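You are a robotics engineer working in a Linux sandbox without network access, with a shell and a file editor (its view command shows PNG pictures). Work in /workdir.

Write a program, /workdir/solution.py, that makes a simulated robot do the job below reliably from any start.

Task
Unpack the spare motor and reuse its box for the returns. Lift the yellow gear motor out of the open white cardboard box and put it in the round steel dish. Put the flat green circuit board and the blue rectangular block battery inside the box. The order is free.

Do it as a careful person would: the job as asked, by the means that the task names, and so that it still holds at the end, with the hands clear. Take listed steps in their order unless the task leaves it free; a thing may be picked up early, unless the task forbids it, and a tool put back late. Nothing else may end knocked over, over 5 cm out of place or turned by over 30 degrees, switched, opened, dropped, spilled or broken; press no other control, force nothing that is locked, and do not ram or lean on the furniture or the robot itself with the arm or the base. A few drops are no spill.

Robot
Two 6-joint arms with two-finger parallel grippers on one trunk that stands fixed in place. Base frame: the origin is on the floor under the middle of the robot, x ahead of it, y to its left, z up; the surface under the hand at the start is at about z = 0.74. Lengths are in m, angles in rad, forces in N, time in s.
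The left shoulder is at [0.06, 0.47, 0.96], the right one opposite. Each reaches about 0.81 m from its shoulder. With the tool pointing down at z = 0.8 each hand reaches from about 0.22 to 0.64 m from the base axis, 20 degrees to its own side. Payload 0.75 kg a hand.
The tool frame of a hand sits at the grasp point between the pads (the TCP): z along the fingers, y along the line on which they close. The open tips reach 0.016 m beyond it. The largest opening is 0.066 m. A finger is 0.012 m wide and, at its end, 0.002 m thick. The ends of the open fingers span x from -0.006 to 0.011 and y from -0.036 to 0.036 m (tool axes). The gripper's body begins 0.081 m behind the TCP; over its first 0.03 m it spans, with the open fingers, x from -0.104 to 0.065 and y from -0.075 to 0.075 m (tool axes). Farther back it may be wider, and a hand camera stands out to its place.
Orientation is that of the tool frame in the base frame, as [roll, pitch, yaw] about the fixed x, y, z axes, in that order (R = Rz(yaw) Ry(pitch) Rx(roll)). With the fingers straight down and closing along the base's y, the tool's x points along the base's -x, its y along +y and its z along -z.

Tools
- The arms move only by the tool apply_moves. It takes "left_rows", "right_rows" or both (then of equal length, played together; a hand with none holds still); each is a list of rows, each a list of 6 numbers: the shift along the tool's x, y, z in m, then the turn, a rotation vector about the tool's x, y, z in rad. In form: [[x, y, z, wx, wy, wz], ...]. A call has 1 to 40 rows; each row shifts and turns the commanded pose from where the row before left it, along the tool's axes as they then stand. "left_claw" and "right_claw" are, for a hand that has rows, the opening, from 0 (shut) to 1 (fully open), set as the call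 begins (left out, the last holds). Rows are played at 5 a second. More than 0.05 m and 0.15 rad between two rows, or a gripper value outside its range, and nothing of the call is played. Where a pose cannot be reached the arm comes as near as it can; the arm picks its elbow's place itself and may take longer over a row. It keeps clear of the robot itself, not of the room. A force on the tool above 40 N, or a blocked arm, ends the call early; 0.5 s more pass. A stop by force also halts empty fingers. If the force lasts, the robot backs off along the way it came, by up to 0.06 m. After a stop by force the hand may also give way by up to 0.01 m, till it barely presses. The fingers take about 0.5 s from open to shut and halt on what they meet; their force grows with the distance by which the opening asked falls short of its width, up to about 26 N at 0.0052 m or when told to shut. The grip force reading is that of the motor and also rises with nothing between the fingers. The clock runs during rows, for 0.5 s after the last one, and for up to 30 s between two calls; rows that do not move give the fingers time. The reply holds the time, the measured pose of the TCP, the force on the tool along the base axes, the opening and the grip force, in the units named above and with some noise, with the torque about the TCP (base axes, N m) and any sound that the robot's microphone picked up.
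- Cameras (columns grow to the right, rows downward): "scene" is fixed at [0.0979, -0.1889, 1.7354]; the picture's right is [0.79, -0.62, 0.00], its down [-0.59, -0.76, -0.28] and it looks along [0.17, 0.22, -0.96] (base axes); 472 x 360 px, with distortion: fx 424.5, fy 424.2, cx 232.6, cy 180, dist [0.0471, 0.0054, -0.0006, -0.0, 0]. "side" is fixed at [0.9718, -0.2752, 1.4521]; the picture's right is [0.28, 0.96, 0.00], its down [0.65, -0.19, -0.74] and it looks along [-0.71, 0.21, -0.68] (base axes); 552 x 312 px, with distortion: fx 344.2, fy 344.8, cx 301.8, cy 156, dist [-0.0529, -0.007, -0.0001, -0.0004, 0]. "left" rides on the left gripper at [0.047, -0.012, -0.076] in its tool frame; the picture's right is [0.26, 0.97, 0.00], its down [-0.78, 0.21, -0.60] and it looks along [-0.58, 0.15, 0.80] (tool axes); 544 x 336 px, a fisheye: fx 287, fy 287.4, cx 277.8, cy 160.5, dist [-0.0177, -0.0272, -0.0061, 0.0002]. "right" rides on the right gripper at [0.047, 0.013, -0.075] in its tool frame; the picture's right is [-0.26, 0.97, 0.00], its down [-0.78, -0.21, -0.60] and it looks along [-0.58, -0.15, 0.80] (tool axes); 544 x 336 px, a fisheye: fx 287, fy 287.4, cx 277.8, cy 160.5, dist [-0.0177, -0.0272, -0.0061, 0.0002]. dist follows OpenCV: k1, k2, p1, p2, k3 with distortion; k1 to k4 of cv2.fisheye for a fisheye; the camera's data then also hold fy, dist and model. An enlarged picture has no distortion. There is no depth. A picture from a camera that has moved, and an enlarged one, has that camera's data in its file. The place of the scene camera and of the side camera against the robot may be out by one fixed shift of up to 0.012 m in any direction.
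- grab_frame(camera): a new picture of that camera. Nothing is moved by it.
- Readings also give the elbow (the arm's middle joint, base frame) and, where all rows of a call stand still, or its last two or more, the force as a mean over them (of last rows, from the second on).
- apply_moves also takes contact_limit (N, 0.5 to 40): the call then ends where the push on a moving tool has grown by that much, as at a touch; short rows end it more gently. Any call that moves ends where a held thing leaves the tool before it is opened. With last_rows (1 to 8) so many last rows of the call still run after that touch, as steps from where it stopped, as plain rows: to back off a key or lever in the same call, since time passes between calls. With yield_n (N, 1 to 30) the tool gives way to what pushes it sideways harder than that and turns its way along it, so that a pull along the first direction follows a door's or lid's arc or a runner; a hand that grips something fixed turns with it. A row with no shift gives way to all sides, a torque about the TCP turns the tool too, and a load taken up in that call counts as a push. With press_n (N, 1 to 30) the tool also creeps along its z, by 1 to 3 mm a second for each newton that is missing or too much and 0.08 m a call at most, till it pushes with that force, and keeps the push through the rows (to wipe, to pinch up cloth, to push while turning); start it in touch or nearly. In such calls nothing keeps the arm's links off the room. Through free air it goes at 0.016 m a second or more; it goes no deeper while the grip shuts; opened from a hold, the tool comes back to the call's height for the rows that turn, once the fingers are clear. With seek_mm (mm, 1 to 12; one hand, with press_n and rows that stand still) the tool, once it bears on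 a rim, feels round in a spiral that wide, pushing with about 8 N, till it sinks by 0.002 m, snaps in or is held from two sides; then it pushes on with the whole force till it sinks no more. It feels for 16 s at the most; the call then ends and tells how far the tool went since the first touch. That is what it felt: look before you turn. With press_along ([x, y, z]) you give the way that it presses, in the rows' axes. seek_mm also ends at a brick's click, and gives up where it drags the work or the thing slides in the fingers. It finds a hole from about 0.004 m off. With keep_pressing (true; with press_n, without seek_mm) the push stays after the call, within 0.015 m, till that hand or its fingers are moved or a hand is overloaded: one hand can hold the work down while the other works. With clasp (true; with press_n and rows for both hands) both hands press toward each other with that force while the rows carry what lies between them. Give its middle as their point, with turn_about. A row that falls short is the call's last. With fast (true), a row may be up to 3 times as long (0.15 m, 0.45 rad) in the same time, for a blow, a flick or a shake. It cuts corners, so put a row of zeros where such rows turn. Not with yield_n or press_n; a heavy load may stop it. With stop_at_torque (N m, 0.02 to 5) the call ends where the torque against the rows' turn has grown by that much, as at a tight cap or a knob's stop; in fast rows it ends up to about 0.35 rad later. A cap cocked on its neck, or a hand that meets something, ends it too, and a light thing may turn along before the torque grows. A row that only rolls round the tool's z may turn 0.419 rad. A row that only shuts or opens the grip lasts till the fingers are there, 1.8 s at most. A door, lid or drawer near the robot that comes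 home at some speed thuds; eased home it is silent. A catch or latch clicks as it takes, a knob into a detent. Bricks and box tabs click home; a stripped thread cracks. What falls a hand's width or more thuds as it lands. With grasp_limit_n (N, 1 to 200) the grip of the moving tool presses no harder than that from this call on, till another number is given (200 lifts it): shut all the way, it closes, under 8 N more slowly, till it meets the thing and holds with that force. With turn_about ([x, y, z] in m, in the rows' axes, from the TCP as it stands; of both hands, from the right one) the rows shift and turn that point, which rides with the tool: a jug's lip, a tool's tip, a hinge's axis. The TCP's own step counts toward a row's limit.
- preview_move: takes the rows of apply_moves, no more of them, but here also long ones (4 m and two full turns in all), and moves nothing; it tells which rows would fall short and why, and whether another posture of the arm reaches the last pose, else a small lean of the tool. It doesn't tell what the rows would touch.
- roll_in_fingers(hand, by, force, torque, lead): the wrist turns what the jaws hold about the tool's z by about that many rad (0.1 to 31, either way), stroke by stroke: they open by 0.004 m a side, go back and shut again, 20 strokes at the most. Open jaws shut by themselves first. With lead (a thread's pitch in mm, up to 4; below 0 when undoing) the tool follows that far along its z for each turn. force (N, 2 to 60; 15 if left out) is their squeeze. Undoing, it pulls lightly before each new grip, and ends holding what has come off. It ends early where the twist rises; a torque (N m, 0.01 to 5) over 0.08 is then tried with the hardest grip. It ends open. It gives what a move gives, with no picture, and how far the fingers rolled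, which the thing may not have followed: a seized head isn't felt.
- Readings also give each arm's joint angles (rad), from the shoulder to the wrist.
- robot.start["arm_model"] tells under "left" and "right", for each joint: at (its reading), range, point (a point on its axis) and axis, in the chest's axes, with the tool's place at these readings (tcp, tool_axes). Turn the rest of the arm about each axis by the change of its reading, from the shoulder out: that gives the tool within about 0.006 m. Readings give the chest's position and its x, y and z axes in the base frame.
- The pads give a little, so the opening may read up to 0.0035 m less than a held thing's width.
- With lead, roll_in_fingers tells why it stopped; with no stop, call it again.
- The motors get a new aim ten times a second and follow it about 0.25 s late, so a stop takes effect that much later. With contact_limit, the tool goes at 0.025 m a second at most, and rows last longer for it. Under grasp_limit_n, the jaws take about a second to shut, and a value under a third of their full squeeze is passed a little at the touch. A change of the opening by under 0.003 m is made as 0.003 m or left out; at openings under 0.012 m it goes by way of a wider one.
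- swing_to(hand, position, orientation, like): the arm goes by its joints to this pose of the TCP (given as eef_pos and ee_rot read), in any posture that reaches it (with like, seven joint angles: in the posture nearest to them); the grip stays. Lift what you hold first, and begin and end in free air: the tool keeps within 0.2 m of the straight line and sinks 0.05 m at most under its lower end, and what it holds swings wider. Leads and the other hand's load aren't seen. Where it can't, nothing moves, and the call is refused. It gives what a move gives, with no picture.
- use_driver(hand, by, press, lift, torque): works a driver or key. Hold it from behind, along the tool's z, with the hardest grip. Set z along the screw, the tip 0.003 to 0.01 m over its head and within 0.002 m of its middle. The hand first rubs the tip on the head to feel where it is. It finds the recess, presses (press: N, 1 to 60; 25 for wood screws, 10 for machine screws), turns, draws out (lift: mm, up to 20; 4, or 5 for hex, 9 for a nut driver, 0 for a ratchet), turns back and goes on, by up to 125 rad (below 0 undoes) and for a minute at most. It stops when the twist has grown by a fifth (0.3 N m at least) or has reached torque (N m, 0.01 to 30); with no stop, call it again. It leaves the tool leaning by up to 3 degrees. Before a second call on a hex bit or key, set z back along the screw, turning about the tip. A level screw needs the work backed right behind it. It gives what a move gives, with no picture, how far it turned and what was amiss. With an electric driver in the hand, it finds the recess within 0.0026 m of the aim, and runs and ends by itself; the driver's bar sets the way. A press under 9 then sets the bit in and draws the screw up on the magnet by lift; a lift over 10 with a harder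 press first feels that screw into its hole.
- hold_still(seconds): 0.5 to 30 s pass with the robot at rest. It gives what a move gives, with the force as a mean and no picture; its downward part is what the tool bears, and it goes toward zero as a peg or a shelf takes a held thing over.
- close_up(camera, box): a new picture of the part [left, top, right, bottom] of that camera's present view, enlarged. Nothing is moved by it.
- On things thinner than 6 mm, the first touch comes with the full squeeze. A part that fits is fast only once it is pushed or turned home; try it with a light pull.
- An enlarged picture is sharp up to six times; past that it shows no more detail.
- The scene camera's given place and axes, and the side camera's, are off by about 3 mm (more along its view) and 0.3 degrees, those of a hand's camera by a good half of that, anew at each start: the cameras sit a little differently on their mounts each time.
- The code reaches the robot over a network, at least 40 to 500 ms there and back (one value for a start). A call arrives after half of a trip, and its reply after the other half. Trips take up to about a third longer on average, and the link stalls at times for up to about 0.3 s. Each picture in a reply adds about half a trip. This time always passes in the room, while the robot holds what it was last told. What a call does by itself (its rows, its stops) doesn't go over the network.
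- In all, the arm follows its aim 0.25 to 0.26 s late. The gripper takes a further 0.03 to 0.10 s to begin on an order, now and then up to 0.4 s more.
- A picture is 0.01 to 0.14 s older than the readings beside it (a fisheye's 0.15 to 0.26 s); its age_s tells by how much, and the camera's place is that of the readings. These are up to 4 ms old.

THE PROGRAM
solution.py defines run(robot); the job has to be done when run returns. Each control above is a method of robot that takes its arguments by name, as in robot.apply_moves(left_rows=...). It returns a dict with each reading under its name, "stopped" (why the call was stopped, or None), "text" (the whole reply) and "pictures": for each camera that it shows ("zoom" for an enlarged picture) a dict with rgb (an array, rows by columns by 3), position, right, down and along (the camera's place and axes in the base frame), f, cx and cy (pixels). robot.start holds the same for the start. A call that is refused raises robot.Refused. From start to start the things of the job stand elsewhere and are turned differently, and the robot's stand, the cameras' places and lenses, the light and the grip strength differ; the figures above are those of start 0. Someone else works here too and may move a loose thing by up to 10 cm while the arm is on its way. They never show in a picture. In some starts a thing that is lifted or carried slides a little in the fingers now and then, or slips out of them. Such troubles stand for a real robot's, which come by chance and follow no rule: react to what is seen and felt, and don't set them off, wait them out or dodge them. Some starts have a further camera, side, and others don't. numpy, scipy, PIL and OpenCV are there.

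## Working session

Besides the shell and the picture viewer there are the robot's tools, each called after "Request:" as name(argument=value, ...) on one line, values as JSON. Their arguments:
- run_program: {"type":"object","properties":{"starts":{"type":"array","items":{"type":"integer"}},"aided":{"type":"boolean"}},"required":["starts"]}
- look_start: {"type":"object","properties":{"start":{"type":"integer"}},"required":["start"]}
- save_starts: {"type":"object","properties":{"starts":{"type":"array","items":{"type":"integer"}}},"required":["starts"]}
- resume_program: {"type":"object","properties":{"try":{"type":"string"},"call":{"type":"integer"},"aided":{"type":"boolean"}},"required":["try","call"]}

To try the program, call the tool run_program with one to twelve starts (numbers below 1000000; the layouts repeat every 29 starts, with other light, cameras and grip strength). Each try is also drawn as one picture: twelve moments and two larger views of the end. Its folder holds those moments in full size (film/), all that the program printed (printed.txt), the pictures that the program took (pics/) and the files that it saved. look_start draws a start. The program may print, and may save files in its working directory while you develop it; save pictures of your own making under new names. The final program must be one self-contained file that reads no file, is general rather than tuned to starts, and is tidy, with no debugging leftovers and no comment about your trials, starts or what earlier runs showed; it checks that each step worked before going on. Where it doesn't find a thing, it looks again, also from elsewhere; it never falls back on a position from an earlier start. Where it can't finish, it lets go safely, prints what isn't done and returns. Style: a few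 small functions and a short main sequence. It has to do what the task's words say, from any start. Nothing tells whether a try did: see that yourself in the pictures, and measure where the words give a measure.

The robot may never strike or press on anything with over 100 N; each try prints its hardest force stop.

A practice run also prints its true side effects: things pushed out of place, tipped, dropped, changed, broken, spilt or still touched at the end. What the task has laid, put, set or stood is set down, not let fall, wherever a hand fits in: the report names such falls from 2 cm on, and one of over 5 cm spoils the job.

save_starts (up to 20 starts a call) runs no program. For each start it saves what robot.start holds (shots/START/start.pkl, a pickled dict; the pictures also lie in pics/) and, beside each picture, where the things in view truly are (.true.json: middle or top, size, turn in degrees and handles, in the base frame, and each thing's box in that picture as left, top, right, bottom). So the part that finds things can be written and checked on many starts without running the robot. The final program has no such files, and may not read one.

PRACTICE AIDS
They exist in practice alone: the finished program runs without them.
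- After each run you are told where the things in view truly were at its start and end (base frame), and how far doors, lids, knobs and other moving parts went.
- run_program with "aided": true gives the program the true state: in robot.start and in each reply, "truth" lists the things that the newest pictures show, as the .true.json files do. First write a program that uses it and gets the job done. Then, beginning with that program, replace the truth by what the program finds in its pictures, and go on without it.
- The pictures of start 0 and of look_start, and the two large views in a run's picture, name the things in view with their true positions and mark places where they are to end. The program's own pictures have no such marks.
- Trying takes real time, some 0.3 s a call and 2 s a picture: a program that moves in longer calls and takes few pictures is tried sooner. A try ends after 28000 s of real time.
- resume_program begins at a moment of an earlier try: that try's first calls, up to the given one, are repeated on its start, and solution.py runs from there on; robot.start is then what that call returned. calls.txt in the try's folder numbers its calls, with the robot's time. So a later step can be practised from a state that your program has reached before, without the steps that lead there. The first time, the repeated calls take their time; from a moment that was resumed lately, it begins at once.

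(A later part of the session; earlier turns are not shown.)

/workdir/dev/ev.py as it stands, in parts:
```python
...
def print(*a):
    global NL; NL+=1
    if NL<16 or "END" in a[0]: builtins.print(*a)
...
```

Request:
run_program(starts=[201,202,203,204,205,206,207,208,209,210,211,212])

```text
start 201: the program ran to its end; ended at 286 s after 172 calls; force stops 0; side effects: none; picture: runs/051_start201/film.png
truly, at the start (base frame, m): gear motor middle [0.309, -0.073, 0.766], turned -135.0 degrees; parts dish top [0.29, 0.128, 0.754], turned -32.0 degrees; blinker kit board middle [0.578, 0.007, 0.746], turned -10.0 degrees; spares box middle [0.312, -0.073, 0.788], turned -135.0 degrees; block battery middle [0.312, -0.354, 0.764], turned -72.0 degrees; steel parts dish middle [0.29, 0.128, 0.761], turned -32.0 degrees; foam pad middle [0.312, -0.073, 0.748], turned -135.0 degrees; green rechargeable cell middle [0.446, -0.05, 0.748], turned -90.0 degrees; soldering iron middle [0.456, 0.186, 0.78], turned -90.0 degrees; orange rechargeable cell middle [0.461, -0.05, 0.748], turned -90.0 degrees; blue rechargeable cell middle [0.476, -0.05, 0.748], turned -90.0 degrees; red probe middle [0.428, -0.165, 0.745], turned -90.0 degrees; cell tray middle [0.47, -0.05, 0.744], turned -90.0 degrees; iron stand middle [0.455, 0.172, 0.763], turned -90.0 degrees; purple rechargeable cell middle [0.491, -0.05, 0.748], turned -90.0 degrees; black probe middle [0.47, -0.165, 0.745], turned -90.0 degrees
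truly, at the end (base frame, m): gear motor middle [0.287, 0.135, 0.766], turned -142.0 degrees; parts dish top [0.29, 0.128, 0.754], turned -32.0 degrees; blinker kit board middle [0.314, -0.07, 0.753], turned -49.0 degrees; spares box middle [0.31, -0.07, 0.788], turned -135.0 degrees; block battery middle [0.288, -0.092, 0.761], turned -45.0 degrees; spares box lid middle [0.28, -0.45, 0.744], turned -90.0 degrees; supply lead plug middle [0.463, 0.419, 0.768], turned -90.0 degrees; nail brush middle [0.45, 0.57, 0.757], turned -80.0 degrees; LED lamp board middle [0.455, 0.4, 0.749], turned -90.0 degrees; red test lead middle [0.44, -0.344, 0.746]; microfibre cloth middle [0.289, 0.708, 0.761], its own corners [[0.334, 0.811, 0.743], [0.37, 0.695, 0.743], [0.239, 0.578, 0.743], [0.289, 0.767, 0.804]], 28% lying open; red test lead plug middle [0.51, -0.36, 0.779], turned -90.0 degrees; black test lead plug middle [0.51, -0.33, 0.779], turned -90.0 degrees; push switch middle [0.531, -0.624, 0.774], turned 66.0 degrees; supply lead middle [0.532, 0.389, 0.76]; cross screwdriver middle [0.525, 0.55, 0.755], turned -86.0 degrees
truly, parts that move: switch plunger slides from 0 (shut) to 2 (open) mm: -0 at the start, -0 to -0 on the way, -0 at the end; voltage dial turns from 0 (shut) to 270 (open) degrees: 0 at the start, 0 to 0 on the way, 0 at the end; heat dial turns from 0 (shut) to 270 (open) degrees: 0 at the start, 0 to 0 on the way, 0 at the end; station power key slides from 0 (shut) to 2 (open) mm: -0 at the start, -0 to -0 on the way, -0 at the end; meter dial turns from 0 (shut) to 270 (open) degrees: 0 at the start, 0 to 0 on the way, 0 at the end; motor axle turns from 0 (shut) to 360 (open) degrees: -0 at the start, -0 to -0 on the way, -0 at the end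; fan power key slides from 0 (shut) to 2 (open) mm: -0 at the start, -0 to -0 on the way, -0 at the end

start 202: the program ran to its end; ended at 271 s after 178 calls; force stops 0; side effects: none; picture: runs/051_start202/film.png
truly, at the start (base frame, m): gear motor middle [0.269, 0.119, 0.766], turned 37.0 degrees; parts dish top [0.349, 0.377, 0.754], turned -24.0 degrees; blinker kit board middle [0.636, 0.145, 0.746], turned -113.0 degrees; spares box middle [0.266, 0.119, 0.788], turned 37.0 degrees; block battery middle [0.404, -0.072, 0.764], turned -73.0 degrees; motor axle middle [0.291, 0.11, 0.763], turned to -0.0 degrees (shut 0.0, open 360.0); red probe middle [0.478, -0.015, 0.745], turned -90.0 degrees; soldering iron middle [0.506, 0.336, 0.78], turned -90.0 degrees; foam pad middle [0.266, 0.119, 0.748], turned 37.0 degrees; black probe middle [0.52, -0.015, 0.745], turned -90.0 degrees; steel parts dish middle [0.349, 0.377, 0.761], turned -24.0 degrees; green rechargeable cell middle [0.496, 0.1, 0.748], turned -90.0 degrees; orange rechargeable cell middle [0.511, 0.1, 0.748], turned -90.0 degrees; iron stand middle [0.505, 0.322, 0.763], turned -90.0 degrees; blue rechargeable cell middle [0.526, 0.1, 0.748], turned -90.0 degrees; cell tray middle [0.52, 0.1, 0.744], turned -90.0 degrees
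truly, at the end (base frame, m): gear motor middle [0.358, 0.384, 0.766], turned 79.0 degrees; parts dish top [0.349, 0.377, 0.754], turned -24.0 degrees; blinker kit board middle [0.267, 0.124, 0.755], turned -53.0 degrees; spares box middle [0.262, 0.125, 0.788], turned 37.0 degrees; block battery middle [0.267, 0.124, 0.786], turned -53.0 degrees; steel parts dish middle [0.349, 0.377, 0.761], turned -24.0 degrees; spares box lid middle [0.33, -0.3, 0.744], turned -90.0 degrees; soldering iron middle [0.506, 0.336, 0.78], turned -90.0 degrees; supply lead plug middle [0.513, 0.569, 0.768], turned -90.0 degrees; LED lamp board middle [0.505, 0.55, 0.749], turned -90.0 degrees; iron stand middle [0.505, 0.322, 0.763], turned -90.0 degrees
truly, parts that move: motor axle turns from 0 (shut) to 360 (open) degrees: -0 at the start, -0 to -0 on the way, -0 at the end; meter dial turns from 0 (shut) to 270 (open) degrees: 0 at the start, 0 to 0 on the way, 0 at the end; switch plunger slides from 0 (shut) to 2 (open) mm: -0 at the start, -0 to -0 on the way, -0 at the end; voltage dial turns from 0 (shut) to 270 (open) degrees: 0 at the start, 0 to 0 on the way, 0 at the end; heat dial turns from 0 (shut) to 270 (open) degrees: 0 at the start, 0 to 0 on the way, 0 at the end; fan power key slides from 0 (shut) to 2 (open) mm: -0 at the start, -0 to -0 on the way, -0 at the end; station power key slides from 0 (shut) to 2 (open) mm: -0 at the start, -0 to -0 on the way, -0 at the end
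Trouble: the circuit board lies otherwise than it did.

start 203: the program ran to its end; ended at 271 s after 173 calls; force stops 0; side effects: none; picture: runs/051_start203/film.png
truly, at the start (base frame, m): gear motor middle [0.383, -0.118, 0.766], turned 173.0 degrees; parts dish top [0.278, 0.113, 0.754], turned -13.0 degrees; blinker kit board middle [0.621, -0.073, 0.746], turned -120.0 degrees; spares box middle [0.385, -0.12, 0.788], turned 173.0 degrees; block battery middle [0.303, -0.242, 0.764], turned 82.0 degrees; steel parts dish middle [0.278, 0.113, 0.761], turned -13.0 degrees; soldering iron middle [0.506, 0.136, 0.78], turned -90.0 degrees; iron stand middle [0.505, 0.122, 0.763], turned -90.0 degrees; foam pad middle [0.385, -0.12, 0.748], turned 173.0 degrees; green rechargeable cell middle [0.496, -0.1, 0.748], turned -90.0 degrees; orange rechargeable cell middle [0.511, -0.1, 0.748], turned -90.0 degrees; red probe middle [0.478, -0.215, 0.745], turned -90.0 degrees; blue rechargeable cell middle [0.526, -0.1, 0.748], turned -90.0 degrees; cell tray middle [0.52, -0.1, 0.744], turned -90.0 degrees; tin of brass wool middle [0.59, 0.115, 0.755], turned -90.0 degrees; purple rechargeable cell middle [0.541, -0.1, 0.748], turned -90.0 degrees
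truly, at the end (base frame, m): gear motor middle [0.273, 0.117, 0.766], turned -124.0 degrees; parts dish top [0.278, 0.113, 0.754], turned -13.0 degrees; blinker kit board middle [0.384, -0.122, 0.757], turned -98.0 degrees; spares box middle [0.386, -0.12, 0.788], turned 172.0 degrees; block battery middle [0.415, -0.124, 0.759], turned 85.0 degrees; spares box lid middle [0.33, -0.5, 0.744], turned -90.0 degrees; microfibre cloth middle [0.339, 0.658, 0.761], its own corners [[0.384, 0.761, 0.743], [0.42, 0.645, 0.743], [0.289, 0.528, 0.743], [0.339, 0.717, 0.804]], 28% lying open; nail brush middle [0.5, 0.52, 0.757], turned -80.0 degrees; supply lead plug middle [0.513, 0.369, 0.768], turned -90.0 degrees; red test lead middle [0.49, -0.394, 0.746]; LED lamp board middle [0.505, 0.35, 0.749], turned -90.0 degrees; red test lead plug middle [0.56, -0.41, 0.779], turned -90.0 degrees; black test lead plug middle [0.56, -0.38, 0.779], turned -90.0 degrees
truly, parts that move: voltage dial turns from 0 (shut) to 270 (open) degrees: 0 at the start, 0 to 0 on the way, 0 at the end; heat dial turns from 0 (shut) to 270 (open) degrees: 0 at the start, 0 to 0 on the way, 0 at the end; motor axle turns from 0 (shut) to 360 (open) degrees: -0 at the start, -0 to -0 on the way, -0 at the end

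start 204: the program ran to its end; ended at 397 s after 231 calls; force stops 0; side effects: none; picture: runs/051_start204/film.png
truly, at the start (base frame, m): gear motor middle [0.373, 0.009, 0.766], turned 19.0 degrees; parts dish top [0.342, 0.34, 0.754], turned -94.0 degrees; blinker kit board middle [0.618, 0.055, 0.746], turned 28.0 degrees; spares box middle [0.37, 0.01, 0.788], turned 19.0 degrees; block battery middle [0.387, -0.262, 0.764], turned -138.0 degrees; foam pad middle [0.37, 0.01, 0.748], turned 19.0 degrees; red probe middle [0.478, -0.115, 0.745], turned -90.0 degrees; black probe middle [0.52, -0.115, 0.745], turned -90.0 degrees; green rechargeable cell middle [0.496, 0.0, 0.748], turned -90.0 degrees; orange rechargeable cell middle [0.511, 0.0, 0.748], turned -90.0 degrees; red test lead middle [0.49, -0.294, 0.746]; blue rechargeable cell middle [0.526, 0.0, 0.748], turned -90.0 degrees; cell tray middle [0.52, 0.0, 0.744], turned -90.0 degrees; black test lead plug middle [0.56, -0.28, 0.779], turned -90.0 degrees; black test lead middle [0.552, -0.228, 0.746]; purple rechargeable cell middle [0.541, 0.0, 0.748], turned -90.0 degrees
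truly, at the end (base frame, m): gear motor middle [0.357, 0.344, 0.766], turned 74.0 degrees; parts dish top [0.342, 0.34, 0.754], turned -94.0 degrees; blinker kit board middle [0.375, 0.003, 0.756], turned -65.0 degrees; spares box middle [0.375, 0.004, 0.788], turned 24.0 degrees; block battery middle [0.37, -0.01, 0.784], turned -64.0 degrees; spares box lid middle [0.33, -0.4, 0.744], turned -90.0 degrees; steel parts dish middle [0.342, 0.34, 0.761], turned -94.0 degrees; supply lead plug middle [0.513, 0.469, 0.768], turned -90.0 degrees; LED lamp board middle [0.505, 0.45, 0.749], turned -90.0 degrees; nail brush middle [0.5, 0.62, 0.757], turned -80.0 degrees; microfibre cloth middle [0.339, 0.758, 0.761], its own corners [[0.384, 0.861, 0.743], [0.42, 0.745, 0.743], [0.289, 0.628, 0.743], [0.339, 0.817, 0.804]], 28% lying open; soldering iron middle [0.506, 0.236, 0.78], turned -90.0 degrees; red test lead middle [0.49, -0.294, 0.746]
truly, parts that move: meter dial turns from 0 (shut) to 270 (open) degrees: 0 at the start, 0 to 0 on the way, 0 at the end; switch plunger slides from 0 (shut) to 2 (open) mm: -0 at the start, -0 to -0 on the way, -0 at the end; motor axle turns from 0 (shut) to 360 (open) degrees: -0 at the start, -0 to -0 on the way, -0 at the end; voltage dial turns from 0 (shut) to 270 (open) degrees: 0 at the start, 0 to 0 on the way, 0 at the end; fan power key slides from 0 (shut) to 2 (open) mm: -0 at the start, -0 to -0 on the way, -0 at the end; heat dial turns from 0 (shut) to 270 (open) degrees: 0 at the start, 0 to 0 on the way, 0 at the end
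Trouble: the circuit board slipped out of the fingers.

start 205: the program ran to its end; ended at 300 s after 171 calls; force stops 0; side effects: none; picture: runs/051_start205/film.png
truly, at the start (base frame, m): gear motor middle [0.358, -0.091, 0.766], turned 38.0 degrees; parts dish top [0.302, 0.16, 0.754], turned 164.0 degrees; blinker kit board middle [0.506, 0.026, 0.746], turned -163.0 degrees; spares box middle [0.355, -0.091, 0.788], turned 38.0 degrees; block battery middle [0.335, -0.269, 0.764], turned 24.0 degrees; foam pad middle [0.355, -0.091, 0.748], turned 38.0 degrees; steel parts dish middle [0.302, 0.16, 0.761], turned 164.0 degrees; red probe middle [0.478, -0.165, 0.745], turned -90.0 degrees; black probe middle [0.52, -0.165, 0.745], turned -90.0 degrees; green rechargeable cell middle [0.496, -0.05, 0.748], turned -90.0 degrees; orange rechargeable cell middle [0.511, -0.05, 0.748], turned -90.0 degrees; blue rechargeable cell middle [0.526, -0.05, 0.748], turned -90.0 degrees; soldering iron middle [0.506, 0.186, 0.78], turned -90.0 degrees; cell tray middle [0.52, -0.05, 0.744], turned -90.0 degrees; purple rechargeable cell middle [0.541, -0.05, 0.748], turned -90.0 degrees; red test lead middle [0.49, -0.344, 0.746]
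truly, at the end (base frame, m): gear motor middle [0.282, 0.16, 0.766], turned -122.0 degrees; parts dish top [0.302, 0.16, 0.754], turned 164.0 degrees; blinker kit board middle [0.353, -0.09, 0.756], turned -50.0 degrees; spares box middle [0.357, -0.088, 0.788], turned 39.0 degrees; block battery middle [0.359, -0.082, 0.785], turned 128.0 degrees; spares box lid middle [0.33, -0.45, 0.744], turned -90.0 degrees; microfibre cloth middle [0.339, 0.708, 0.761], its own corners [[0.384, 0.811, 0.743], [0.42, 0.695, 0.743], [0.289, 0.578, 0.743], [0.339, 0.767, 0.804]], 28% lying open; supply lead plug middle [0.513, 0.419, 0.768], turned -90.0 degrees; nail brush middle [0.5, 0.57, 0.757], turned -80.0 degrees; LED lamp board middle [0.505, 0.4, 0.749], turned -90.0 degrees; red test lead middle [0.49, -0.344, 0.746]; red test lead plug middle [0.56, -0.36, 0.779], turned -90.0 degrees; steel parts dish middle [0.302, 0.16, 0.761], turned 164.0 degrees
truly, parts that move: voltage dial turns from 0 (shut) to 270 (open) degrees: 0 at the start, 0 to 0 on the way, 0 at the end; meter dial turns from 0 (shut) to 270 (open) degrees: 0 at the start, 0 to 0 on the way, 0 at the end; motor axle turns from 0 (shut) to 360 (open) degrees: -0 at the start, -0 to -0 on the way, -0 at the end
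Trouble: the circuit board doesn't show where it was.

start 206: the program ran to its end; ended at 266 s after 168 calls; force stops 0; side effects: none; picture: runs/051_start206/film.png
truly, at the start (base frame, m): gear motor middle [0.323, -0.001, 0.766], turned -1.0 degrees; parts dish top [0.303, 0.241, 0.754], turned -83.0 degrees; blinker kit board middle [0.611, -0.053, 0.746], turned 73.0 degrees; spares box middle [0.32, 0.001, 0.788], turned -1.0 degrees; block battery middle [0.344, -0.254, 0.764], turned -87.0 degrees; steel parts dish middle [0.303, 0.241, 0.761], turned -83.0 degrees; foam pad middle [0.32, 0.001, 0.748], turned -1.0 degrees; soldering iron middle [0.506, 0.136, 0.78], turned -90.0 degrees; iron stand middle [0.505, 0.122, 0.763], turned -90.0 degrees; green rechargeable cell middle [0.496, -0.1, 0.748], turned -90.0 degrees; orange rechargeable cell middle [0.511, -0.1, 0.748], turned -90.0 degrees; red probe middle [0.478, -0.215, 0.745], turned -90.0 degrees; blue rechargeable cell middle [0.526, -0.1, 0.748], turned -90.0 degrees; cell tray middle [0.52, -0.1, 0.744], turned -90.0 degrees; supply lead plug middle [0.513, 0.369, 0.768], turned -90.0 degrees; purple rechargeable cell middle [0.541, -0.1, 0.748], turned -90.0 degrees
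truly, at the end (base frame, m): gear motor middle [0.312, 0.244, 0.766], turned 56.0 degrees; parts dish top [0.303, 0.241, 0.754], turned -83.0 degrees; blinker kit board middle [0.322, 0.003, 0.754], turned 87.0 degrees; spares box middle [0.321, 0.001, 0.788], turned -1.0 degrees; block battery middle [0.352, -0.001, 0.761], turned -93.0 degrees; spares box lid middle [0.33, -0.5, 0.744], turned -90.0 degrees; microfibre cloth middle [0.339, 0.658, 0.761], its own corners [[0.384, 0.761, 0.743], [0.42, 0.645, 0.743], [0.289, 0.528, 0.743], [0.339, 0.717, 0.804]], 28% lying open; motor axle middle [0.336, 0.243, 0.763], turned to -0.0 degrees (shut 0.0, open 360.0); steel parts dish middle [0.303, 0.241, 0.761], turned -83.0 degrees; nail brush middle [0.5, 0.52, 0.757], turned -80.0 degrees; red test lead middle [0.49, -0.394, 0.746]; supply lead plug middle [0.513, 0.369, 0.768], turned -90.0 degrees; red test lead plug middle [0.56, -0.41, 0.779], turned -90.0 degrees; LED lamp board middle [0.505, 0.35, 0.749], turned -90.0 degrees; black test lead plug middle [0.56, -0.38, 0.779], turned -90.0 degrees
truly, parts that move: voltage dial turns from 0 (shut) to 270 (open) degrees: 0 at the start, 0 to 0 on the way, 0 at the end; motor axle turns from 0 (shut) to 360 (open) degrees: -0 at the start, -0 to -0 on the way, -0 at the end; fan power key slides from 0 (shut) to 2 (open) mm: -0 at the start, -0 to -0 on the way, -0 at the end
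Trouble: the circuit board lies otherwise than it did.

start 207: the program ran to its end; ended at 302 s after 188 calls; force stops 0; side effects: none; picture: runs/051_start207/film.png
truly, at the start (base frame, m): gear motor middle [0.27, -0.114, 0.766], turned -16.0 degrees; parts dish top [0.272, 0.09, 0.754], turned -129.0 degrees; blinker kit board middle [0.52, -0.035, 0.746], turned -90.0 degrees; spares box middle [0.268, -0.111, 0.788], turned -16.0 degrees; block battery middle [0.343, -0.247, 0.764], turned -23.0 degrees; steel parts dish middle [0.272, 0.09, 0.761], turned -129.0 degrees; red probe middle [0.428, -0.215, 0.745], turned -90.0 degrees; soldering iron middle [0.456, 0.136, 0.78], turned -90.0 degrees; black probe middle [0.47, -0.215, 0.745], turned -90.0 degrees; motor axle middle [0.276, -0.136, 0.763], turned to -0.0 degrees (shut 0.0, open 360.0); black test lead plug middle [0.51, -0.38, 0.779], turned -90.0 degrees; iron stand middle [0.455, 0.122, 0.763], turned -90.0 degrees; black test lead middle [0.502, -0.328, 0.746]; red test lead plug middle [0.51, -0.41, 0.779], turned -90.0 degrees; green rechargeable cell middle [0.446, -0.1, 0.748], turned -90.0 degrees; red test lead middle [0.44, -0.394, 0.746]
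truly, at the end (base frame, m): gear motor middle [0.262, 0.095, 0.766], turned -111.0 degrees; parts dish top [0.272, 0.09, 0.754], turned -129.0 degrees; blinker kit board middle [0.264, -0.111, 0.757], turned -101.0 degrees; spares box middle [0.269, -0.112, 0.788], turned -16.0 degrees; block battery middle [0.297, -0.118, 0.758], turned 75.0 degrees; spares box lid middle [0.28, -0.5, 0.744], turned -90.0 degrees; microfibre cloth middle [0.289, 0.658, 0.761], its own corners [[0.334, 0.761, 0.743], [0.37, 0.645, 0.743], [0.239, 0.528, 0.743], [0.289, 0.717, 0.804]], 28% lying open; nail brush middle [0.45, 0.52, 0.757], turned -80.0 degrees; supply lead plug middle [0.463, 0.369, 0.768], turned -90.0 degrees; red test lead middle [0.44, -0.394, 0.746]; red test lead plug middle [0.51, -0.41, 0.779], turned -90.0 degrees; black test lead plug middle [0.51, -0.38, 0.779], turned -90.0 degrees; LED lamp board middle [0.455, 0.35, 0.749], turned -90.0 degrees; cross screwdriver middle [0.525, 0.5, 0.755], turned -86.0 degrees; meter dial middle [0.56, -0.395, 0.778], turned to 0.0 degrees (shut 0.0, open 270.0); black test lead middle [0.502, -0.328, 0.746]
truly, parts that move: motor axle turns from 0 (shut) to 360 (open) degrees: -0 at the start, -0 to -0 on the way, -0 at the end; meter dial turns from 0 (shut) to 270 (open) degrees: 0 at the start, 0 to 0 on the way, 0 at the end; voltage dial turns from 0 (shut) to 270 (open) degrees: 0 at the start, 0 to 0 on the way, 0 at the end; supply power key slides from 0 (shut) to 2 (open) mm: -0 at the start, -0 to -0 on the way, -0 at the end; heat dial turns from 0 (shut) to 270 (open) degrees: 0 at the start, 0 to 0 on the way, 0 at the end; fan power key slides from 0 (shut) to 2 (open) mm: -0 at the start, -0 to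 -0 on the way, -0 at the end
Trouble: the motor lies otherwise than it did.
Trouble: the circuit board lies otherwise than it did.

start 208: the program ran to its end; ended at 329 s after 180 calls; force stops 0; side effects: none; picture: runs/051_start208/film.png
truly, at the start (base frame, m): gear motor middle [0.301, -0.03, 0.766], turned -89.0 degrees; parts dish top [0.283, 0.261, 0.754], turned -173.0 degrees; blinker kit board middle [0.587, 0.05, 0.746], turned 107.0 degrees; spares box middle [0.303, -0.027, 0.788], turned -89.0 degrees; block battery middle [0.366, -0.296, 0.764], turned 38.0 degrees; motor axle middle [0.281, -0.042, 0.763], turned to -0.0 degrees (shut 0.0, open 360.0); foam pad middle [0.303, -0.027, 0.748], turned -89.0 degrees; red probe middle [0.428, -0.115, 0.745], turned -90.0 degrees; black probe middle [0.47, -0.115, 0.745], turned -90.0 degrees; green rechargeable cell middle [0.446, 0.0, 0.748], turned -90.0 degrees; orange rechargeable cell middle [0.461, 0.0, 0.748], turned -90.0 degrees; soldering iron middle [0.456, 0.236, 0.78], turned -90.0 degrees; steel parts dish middle [0.283, 0.261, 0.761], turned -173.0 degrees; blue rechargeable cell middle [0.476, 0.0, 0.748], turned -90.0 degrees; cell tray middle [0.47, 0.0, 0.744], turned -90.0 degrees; purple rechargeable cell middle [0.491, 0.0, 0.748], turned -90.0 degrees
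truly, at the end (base frame, m): gear motor middle [0.274, 0.27, 0.766], turned -126.0 degrees; parts dish top [0.283, 0.261, 0.754], turned -173.0 degrees; blinker kit board middle [0.305, -0.031, 0.756], turned -177.0 degrees; spares box middle [0.303, -0.028, 0.788], turned -89.0 degrees; block battery middle [0.297, -0.021, 0.784], turned 2.0 degrees; spares box lid middle [0.28, -0.4, 0.744], turned -90.0 degrees; motor axle middle [0.251, 0.272, 0.763], turned to -0.0 degrees (shut 0.0, open 360.0); supply lead plug middle [0.463, 0.469, 0.768], turned -90.0 degrees; LED lamp board middle [0.455, 0.45, 0.749], turned -90.0 degrees; steel parts dish middle [0.283, 0.261, 0.761], turned -173.0 degrees; nail brush middle [0.45, 0.62, 0.757], turned -80.0 degrees; microfibre cloth middle [0.289, 0.758, 0.761], its own corners [[0.334, 0.861, 0.743], [0.37, 0.745, 0.743], [0.239, 0.628, 0.743], [0.289, 0.817, 0.804]], 28% lying open; red test lead middle [0.44, -0.294, 0.746]; red test lead plug middle [0.51, -0.31, 0.779], turned -90.0 degrees; soldering iron middle [0.456, 0.236, 0.78], turned -90.0 degrees; supply lead middle [0.532, 0.439, 0.76]
truly, parts that move: motor axle turns from 0 (shut) to 360 (open) degrees: -0 at the start, -0 to -0 on the way, -0 at the end; switch plunger slides from 0 (shut) to 2 (open) mm: -0 at the start, -0 to -0 on the way, -0 at the end; voltage dial turns from 0 (shut) to 270 (open) degrees: 0 at the start, 0 to 0 on the way, 0 at the end; meter dial turns from 0 (shut) to 270 (open) degrees: 0 at the start, 0 to 0 on the way, 0 at the end; heat dial turns from 0 (shut) to 270 (open) degrees: 0 at the start, 0 to 0 on the way, 0 at the end; fan rotor turns from 0 (shut) to 360 (open) degrees: 0 at the start, 0 to 0 on the way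, 0 at the end; fan power key slides from 0 (shut) to 2 (open) mm: -0 at the start, -0 to -0 on the way, -0 at the end; station power key slides from 0 (shut) to 2 (open) mm: -0 at the start, -0 to -0 on the way, -0 at the end
Trouble: the circuit board lies otherwise than it did.

start 209: the program ran to its end; ended at 245 s after 155 calls; force stops 0; side effects: none; picture: runs/051_start209/film.png
truly, at the start (base frame, m): gear motor middle [0.322, 0.033, 0.766], turned 44.0 degrees; parts dish top [0.311, 0.296, 0.754], turned -173.0 degrees; blinker kit board middle [0.612, 0.154, 0.746], turned 154.0 degrees; spares box middle [0.319, 0.033, 0.788], turned 44.0 degrees; block battery middle [0.357, -0.151, 0.764], turned 153.0 degrees; motor axle middle [0.345, 0.027, 0.763], turned to -0.0 degrees (shut 0.0, open 360.0); foam pad middle [0.319, 0.033, 0.748], turned 44.0 degrees; red probe middle [0.478, -0.015, 0.745], turned -90.0 degrees; steel parts dish middle [0.311, 0.296, 0.761], turned -173.0 degrees; black probe middle [0.52, -0.015, 0.745], turned -90.0 degrees; soldering iron middle [0.506, 0.336, 0.78], turned -90.0 degrees; red test lead middle [0.49, -0.194, 0.746]; black test lead plug middle [0.56, -0.18, 0.779], turned -90.0 degrees; black test lead middle [0.552, -0.128, 0.746]; green rechargeable cell middle [0.496, 0.1, 0.748], turned -90.0 degrees; red test lead plug middle [0.56, -0.21, 0.779], turned -90.0 degrees
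truly, at the end (base frame, m): gear motor middle [0.322, 0.298, 0.766], turned 60.0 degrees; parts dish top [0.311, 0.296, 0.754], turned -173.0 degrees; blinker kit board middle [0.311, 0.022, 0.755], turned 125.0 degrees; spares box middle [0.32, 0.034, 0.788], turned 44.0 degrees; block battery middle [0.344, 0.049, 0.756], turned -44.0 degrees; steel parts dish middle [0.311, 0.296, 0.761], turned -173.0 degrees; spares box lid middle [0.33, -0.3, 0.744], turned -90.0 degrees; soldering iron middle [0.506, 0.336, 0.78], turned -90.0 degrees; supply lead plug middle [0.513, 0.569, 0.768], turned -90.0 degrees; LED lamp board middle [0.505, 0.55, 0.749], turned -90.0 degrees; iron stand middle [0.505, 0.322, 0.763], turned -90.0 degrees; push switch bin middle [0.57, -0.477, 0.765], turned -90.0 degrees
truly, parts that move: motor axle turns from 0 (shut) to 360 (open) degrees: -0 at the start, -0 to -0 on the way, -0 at the end; switch plunger slides from 0 (shut) to 2 (open) mm: -0 at the start, -0 to -0 on the way, -0 at the end; meter dial turns from 0 (shut) to 270 (open) degrees: 0 at the start, 0 to 0 on the way, 0 at the end; fan rotor turns from 0 (shut) to 360 (open) degrees: 0 at the start, 0 to 0 on the way, 0 at the end; fan power key slides from 0 (shut) to 2 (open) mm: -0 at the start, -0 to -0 on the way, -0 at the end

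start 210: the program ran to its end; ended at 250 s after 152 calls; force stops 0; side effects: none; picture: runs/051_start210/film.png
truly, at the start (base frame, m): gear motor middle [0.309, -0.092, 0.766], turned -154.0 degrees; parts dish top [0.263, 0.114, 0.754], turned 178.0 degrees; blinker kit board middle [0.599, -0.091, 0.746], turned -10.0 degrees; spares box middle [0.312, -0.093, 0.788], turned -154.0 degrees; block battery middle [0.249, -0.245, 0.764], turned 64.0 degrees; soldering iron middle [0.456, 0.086, 0.78], turned -90.0 degrees; steel parts dish middle [0.263, 0.114, 0.761], turned 178.0 degrees; iron stand middle [0.455, 0.072, 0.763], turned -90.0 degrees; motor axle middle [0.289, -0.08, 0.763], turned to -0.0 degrees (shut 0.0, open 360.0); foam pad middle [0.312, -0.093, 0.748], turned -154.0 degrees; tin of brass wool middle [0.54, 0.065, 0.755], turned -90.0 degrees; red probe middle [0.428, -0.265, 0.745], turned -90.0 degrees; reel of solder middle [0.557, 0.0, 0.755], turned 150.0 degrees; iron cord middle [0.533, 0.175, 0.751]; black probe middle [0.47, -0.265, 0.745], turned -90.0 degrees; black test lead plug middle [0.51, -0.43, 0.779], turned -90.0 degrees
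truly, at the end (base frame, m): gear motor middle [0.265, 0.115, 0.766], turned 73.0 degrees; parts dish top [0.263, 0.114, 0.754], turned 178.0 degrees; blinker kit board middle [0.301, -0.094, 0.755], turned 116.0 degrees; spares box middle [0.31, -0.094, 0.788], turned -154.0 degrees; block battery middle [0.309, -0.088, 0.785], turned 115.0 degrees; spares box lid middle [0.28, -0.55, 0.744], turned -90.0 degrees; microfibre cloth middle [0.289, 0.608, 0.761], its own corners [[0.334, 0.711, 0.743], [0.37, 0.595, 0.743], [0.239, 0.478, 0.743], [0.289, 0.667, 0.804]], 28% lying open; red test lead middle [0.44, -0.444, 0.746]; nail brush middle [0.45, 0.47, 0.757], turned -80.0 degrees; red test lead plug middle [0.51, -0.46, 0.779], turned -90.0 degrees; black test lead plug middle [0.51, -0.43, 0.779], turned -90.0 degrees; supply lead plug middle [0.463, 0.319, 0.768], turned -90.0 degrees; red probe middle [0.428, -0.265, 0.745], turned -90.0 degrees; black test lead middle [0.502, -0.378, 0.746]; meter dial middle [0.56, -0.445, 0.778], turned to 0.0 degrees (shut 0.0, open 270.0); LED lamp board middle [0.455, 0.3, 0.749], turned -90.0 degrees
truly, parts that move: motor axle turns from 0 (shut) to 360 (open) degrees: -0 at the start, -0 to -0 on the way, -0 at the end; meter dial turns from 0 (shut) to 270 (open) degrees: 0 at the start, 0 to 0 on the way, 0 at the end; voltage dial turns from 0 (shut) to 270 (open) degrees: 0 at the start, 0 to 0 on the way, 0 at the end; station power key slides from 0 (shut) to 2 (open) mm: -0 at the start, -0 to -0 on the way, -0 at the end; supply power key slides from 0 (shut) to 2 (open) mm: -0 at the start, -0 to -0 on the way, -0 at the end; fan power key slides from 0 (shut) to 2 (open) mm: -0 at the start, -0 to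 -0 on the way, -0 at the end; heat dial turns from 0 (shut) to 270 (open) degrees: 0 at the start, 0 to 0 on the way, 0 at the end

start 211: the program ran to its end; ended at 352 s after 215 calls; force stops 0; side effects: none; picture: runs/051_start211/film.png
truly, at the start (base frame, m): gear motor middle [0.317, -0.064, 0.766], turned -161.0 degrees; parts dish top [0.287, 0.143, 0.754], turned 69.0 degrees; blinker kit board middle [0.621, -0.062, 0.746], turned 163.0 degrees; spares box middle [0.32, -0.065, 0.788], turned -161.0 degrees; block battery middle [0.411, -0.326, 0.764], turned -106.0 degrees; motor axle middle [0.299, -0.049, 0.763], turned to -0.0 degrees (shut 0.0, open 360.0); steel parts dish middle [0.287, 0.143, 0.761], turned 69.0 degrees; foam pad middle [0.32, -0.065, 0.748], turned -161.0 degrees; soldering iron middle [0.506, 0.136, 0.78], turned -90.0 degrees; iron stand middle [0.505, 0.122, 0.763], turned -90.0 degrees; green rechargeable cell middle [0.496, -0.1, 0.748], turned -90.0 degrees; orange rechargeable cell middle [0.511, -0.1, 0.748], turned -90.0 degrees; blue rechargeable cell middle [0.526, -0.1, 0.748], turned -90.0 degrees; cell tray middle [0.52, -0.1, 0.744], turned -90.0 degrees; tin of brass wool middle [0.59, 0.115, 0.755], turned -90.0 degrees; purple rechargeable cell middle [0.541, -0.1, 0.748], turned -90.0 degrees
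truly, at the end (base frame, m): gear motor middle [0.279, 0.143, 0.766], turned -112.0 degrees; parts dish top [0.287, 0.143, 0.754], turned 69.0 degrees; blinker kit board middle [0.321, -0.06, 0.756], turned -69.0 degrees; spares box middle [0.321, -0.065, 0.788], turned -160.0 degrees; block battery middle [0.323, -0.063, 0.786], turned -70.0 degrees; spares box lid middle [0.33, -0.5, 0.744], turned -90.0 degrees; microfibre cloth middle [0.339, 0.658, 0.761], its own corners [[0.384, 0.761, 0.743], [0.42, 0.645, 0.743], [0.289, 0.528, 0.743], [0.339, 0.717, 0.804]], 28% lying open; nail brush middle [0.5, 0.52, 0.757], turned -80.0 degrees; red test lead middle [0.49, -0.394, 0.746]; supply lead plug middle [0.513, 0.369, 0.768], turned -90.0 degrees; red test lead plug middle [0.56, -0.41, 0.779], turned -90.0 degrees; black test lead plug middle [0.56, -0.38, 0.779], turned -90.0 degrees; LED lamp board middle [0.505, 0.35, 0.749], turned -90.0 degrees
truly, parts that move: motor axle turns from 0 (shut) to 360 (open) degrees: -0 at the start, -0 to -0 on the way, -0 at the end; voltage dial turns from 0 (shut) to 270 (open) degrees: 0 at the start, 0 to 0 on the way, 0 at the end; fan power key slides from 0 (shut) to 2 (open) mm: -0 at the start, -0 to -0 on the way, -0 at the end; meter dial turns from 0 (shut) to 270 (open) degrees: 0 at the start, 0 to 0 on the way, 0 at the end
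Trouble: the fingers are so low that they would pinch the foam pad.

start 212: the program ran to its end; ended at 366 s after 221 calls; force stops 0; side effects: none; picture: runs/051_start212/film.png
truly, at the start (base frame, m): gear motor middle [0.392, -0.043, 0.766], turned -114.0 degrees; parts dish top [0.531, 0.137, 0.754], turned -117.0 degrees; blinker kit board middle [0.629, -0.295, 0.746], turned -52.0 degrees; spares box middle [0.395, -0.042, 0.788], turned -114.0 degrees; block battery middle [0.244, -0.124, 0.764], turned 118.0 degrees; red probe middle [0.398, -0.278, 0.745], turned -135.0 degrees; motor axle middle [0.369, -0.046, 0.763], turned to -0.0 degrees (shut 0.0, open 360.0); green rechargeable cell middle [0.492, -0.209, 0.748], turned -135.0 degrees; black probe middle [0.428, -0.308, 0.745], turned -135.0 degrees; orange rechargeable cell middle [0.503, -0.22, 0.748], turned -135.0 degrees; foam pad middle [0.395, -0.042, 0.748], turned -114.0 degrees; blue rechargeable cell middle [0.513, -0.23, 0.748], turned -135.0 degrees; cell tray middle [0.509, -0.226, 0.744], turned -135.0 degrees; purple rechargeable cell middle [0.524, -0.241, 0.748], turned -135.0 degrees; steel parts dish middle [0.531, 0.137, 0.761], turned -117.0 degrees; black test lead middle [0.37, -0.41, 0.746]
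truly, at the end (base frame, m): gear motor middle [0.533, 0.126, 0.766], turned -18.0 degrees; parts dish top [0.531, 0.137, 0.754], turned -117.0 degrees; blinker kit board middle [0.395, -0.05, 0.753], turned -27.0 degrees; spares box middle [0.396, -0.04, 0.788], turned -115.0 degrees; block battery middle [0.411, -0.015, 0.758], turned -26.0 degrees; red test lead plug middle [0.318, -0.474, 0.779], turned -135.0 degrees; black test lead plug middle [0.34, -0.453, 0.779], turned -135.0 degrees; meter dial middle [0.364, -0.498, 0.778], turned to 0.0 degrees (shut 0.0, open 270.0); red test lead middle [0.28, -0.413, 0.746]; multimeter middle [0.371, -0.506, 0.758], turned -135.0 degrees; black test lead middle [0.37, -0.41, 0.746]; new carbon filter middle [0.271, -0.599, 0.745], turned -135.0 degrees; push switch middle [0.141, -0.647, 0.774], turned -46.0 degrees; push switch middle [0.15, -0.661, 0.775], turned -123.0 degrees; push switch middle [0.138, -0.66, 0.774], turned -54.0 degrees; push switch middle [0.127, -0.661, 0.779], turned 135.0 degrees
truly, parts that move: motor axle turns from 0 (shut) to 360 (open) degrees: -0 at the start, -0 to -0 on the way, -0 at the end; meter dial turns from 0 (shut) to 270 (open) degrees: 0 at the start, 0 to 0 on the way, 0 at the end; front case latch turns from 0 (shut) to 178 (open) degrees: 178 at the start, 178 to 178 on the way, 178 at the end; kitchen scale tare button slides from 0 (shut) to 2 (open) mm: -0 at the start, -0 to -0 on the way, -0 at the end; switch plunger slides from 0 (shut) to 2 (open) mm: -0 at the start, -0 to -0 on the way, -0 at the end; fan rotor turns from 0 (shut) to 360 (open) degrees: 0 at the start, 0 to 0 on the way, 0 at the end; fan power key slides from 0 (shut) to 2 (open) mm: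 -0 at the start, -0 to -0 on the way, -0 at the end; heat dial turns from 0 (shut) to 270 (open) degrees: 0 at the start, 0 to 0 on the way, 0 at the end
Trouble: the motor slipped out of the fingers.
Trouble: the circuit board lies otherwise than it did.
```

```bash
cd /workdir/dev; ls ../runs/051_start204/film | tail -3; ls ../runs/051_start204/pics | tail -4; python3 - <<'E'
import numpy as np,glob,cv2
# start: motor, dish, board, box(x,y,yaw), battery  (from the run reports)
R={200:((.292,.129),(.285,.129),(.337,-.054),(.337,-.054,67),(.351,-.026)),
201:((.287,.135),(.29,.128),(.314,-.07),(.31,-.07,-135),(.288,-.092)),
202:((.358,.384),(.349,.377),(.267,.124),(.262,.125,37),(.267,.124)),
203:((.273,.117),(.278,.113),(.384,-.122),(.386,-.12,172),(.415,-.124)),
204:((.357,.344),(.342,.34),(.375,.003),(.375,.004,24),(.37,-.01)),
205:((.282,.16),(.302,.16),(.353,-.09),(.357,-.088,39),(.359,-.082)),
206:((.312,.244),(.303,.241),(.322,.003),(.321,.001,-1),(.352,-.001)),
207:((.262,.095),(.272,.09),(.264,-.111),(.269,-.112,-16),(.297,-.118)),
208:((.274,.27),(.283,.261),(.305,-.031),(.303,-.028,-89),(.297,-.021)),
209:((.322,.298),(.311,.296),(.311,.022),(.32,.034,44),(.344,.049)),
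210:((.265,.115),(.263,.114),(.301,-.094),(.31,-.094,-154),(.309,-.088)),
211:((.279,.143),(.287,.143),(.321,-.06),(.321,-.065,-160),(.323,-.063)),
212:((.533,.126),(.531,.137),(.395,-.05),(.396,-.04,-115),(.411,-.015))}
for s,(m,d,b,x,t) in R.items():
    a=np.radians(x[2]); Rm=np.array([[np.cos(a),np.sin(a)],[-np.sin(a),np.cos(a)]])
    print(s,'motor off dish middle %.0f mm'%(1e3*np.hypot(*np.subtract(m,d))),'board',(1e3*Rm@np.subtract(b,x[:2])).round(),'battery',(1e3*Rm@np.subtract(t,x[:2])).round())
ims=[]
for s in range(201,213):
    d=f'../runs/051_start{s}'
    f=cv2.imread(sorted(glob.glob(d+'/film/*'))[-1]); p=cv2.imread(sorted(glob.glob(d+'/pics/*.png'))[-1])
    im=np.hstack([cv2.resize(f,(280,214)),cv2.resize(p[:230,110:430],(240,214))]); cv2.putText(im,str(s),(4,20),0,.7,(0,255,255),2); ims.append(im)
cv2.imwrite('h.png',np.vstack([np.hstack(ims[i:i+3]) for i in range(0,12,3)]))
E
```

```text
09_279s.png
10_330s.png
11_397s.png
247_right.json
247_right.png
269_right.json
269_right.png
200 motor off dish middle 7 mm board [0. 0.] battery [31. -2.]
201 motor off dish middle 8 mm board [-3.  3.] battery [31. -0.]
202 motor off dish middle 11 mm board [ 3. -4.] battery [ 3. -4.]
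203 motor off dish middle 6 mm board [2. 2.] battery [-29.  -0.]
204 motor off dish middle 16 mm board [-0. -1.] battery [-10. -11.]
205 motor off dish middle 20 mm board [-4.  1.] battery [5. 3.]
206 motor off dish middle 9 mm board [1. 2.] battery [31. -1.]
207 motor off dish middle 11 mm board [-5. -0.] battery [29.  2.]
208 motor off dish middle 13 mm board [3. 2.] battery [-7. -6.]
209 motor off dish middle 11 mm board [-15.  -2.] battery [28. -6.]
210 motor off dish middle 2 mm board [ 8. -4.] battery [-2. -6.]
211 motor off dish middle 8 mm board [-2. -5.] battery [-3. -1.]
212 motor off dish middle 11 mm board [9. 3.] battery [-29.   3.]
```

View /workdir/dev/h.png

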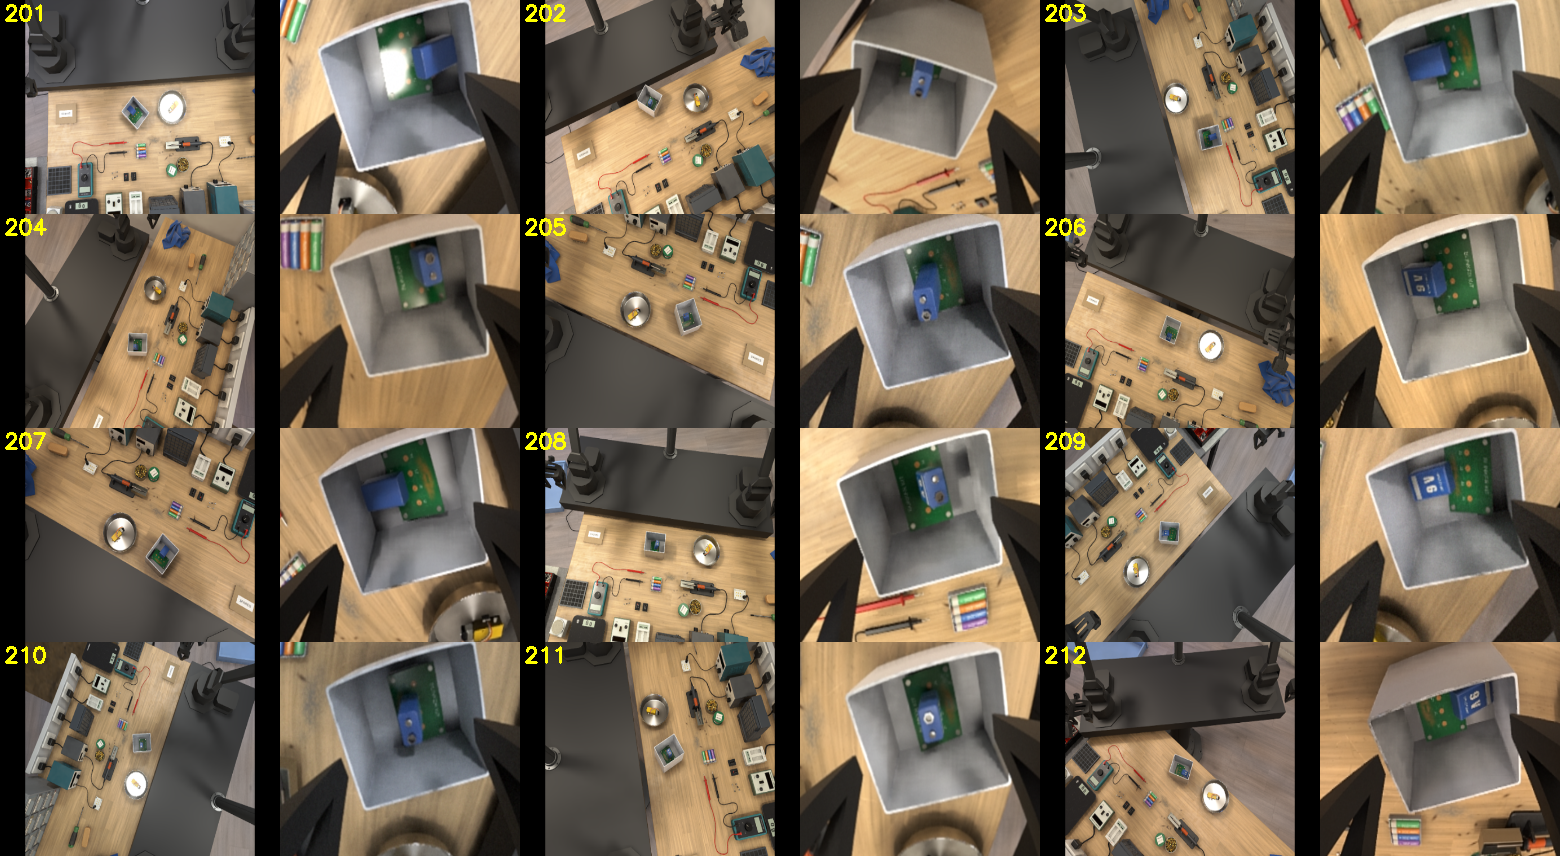

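```bash
cd /workdir && cmp solution.py dev/final_050.py && echo identical && python3 -m py_compile solution.py && wc -l solution.py && grep -nE "open\(|pickle|np\.load|imread|imwrite|truth" solution.py; echo done
```

```text
identical
1229 solution.py
done
```

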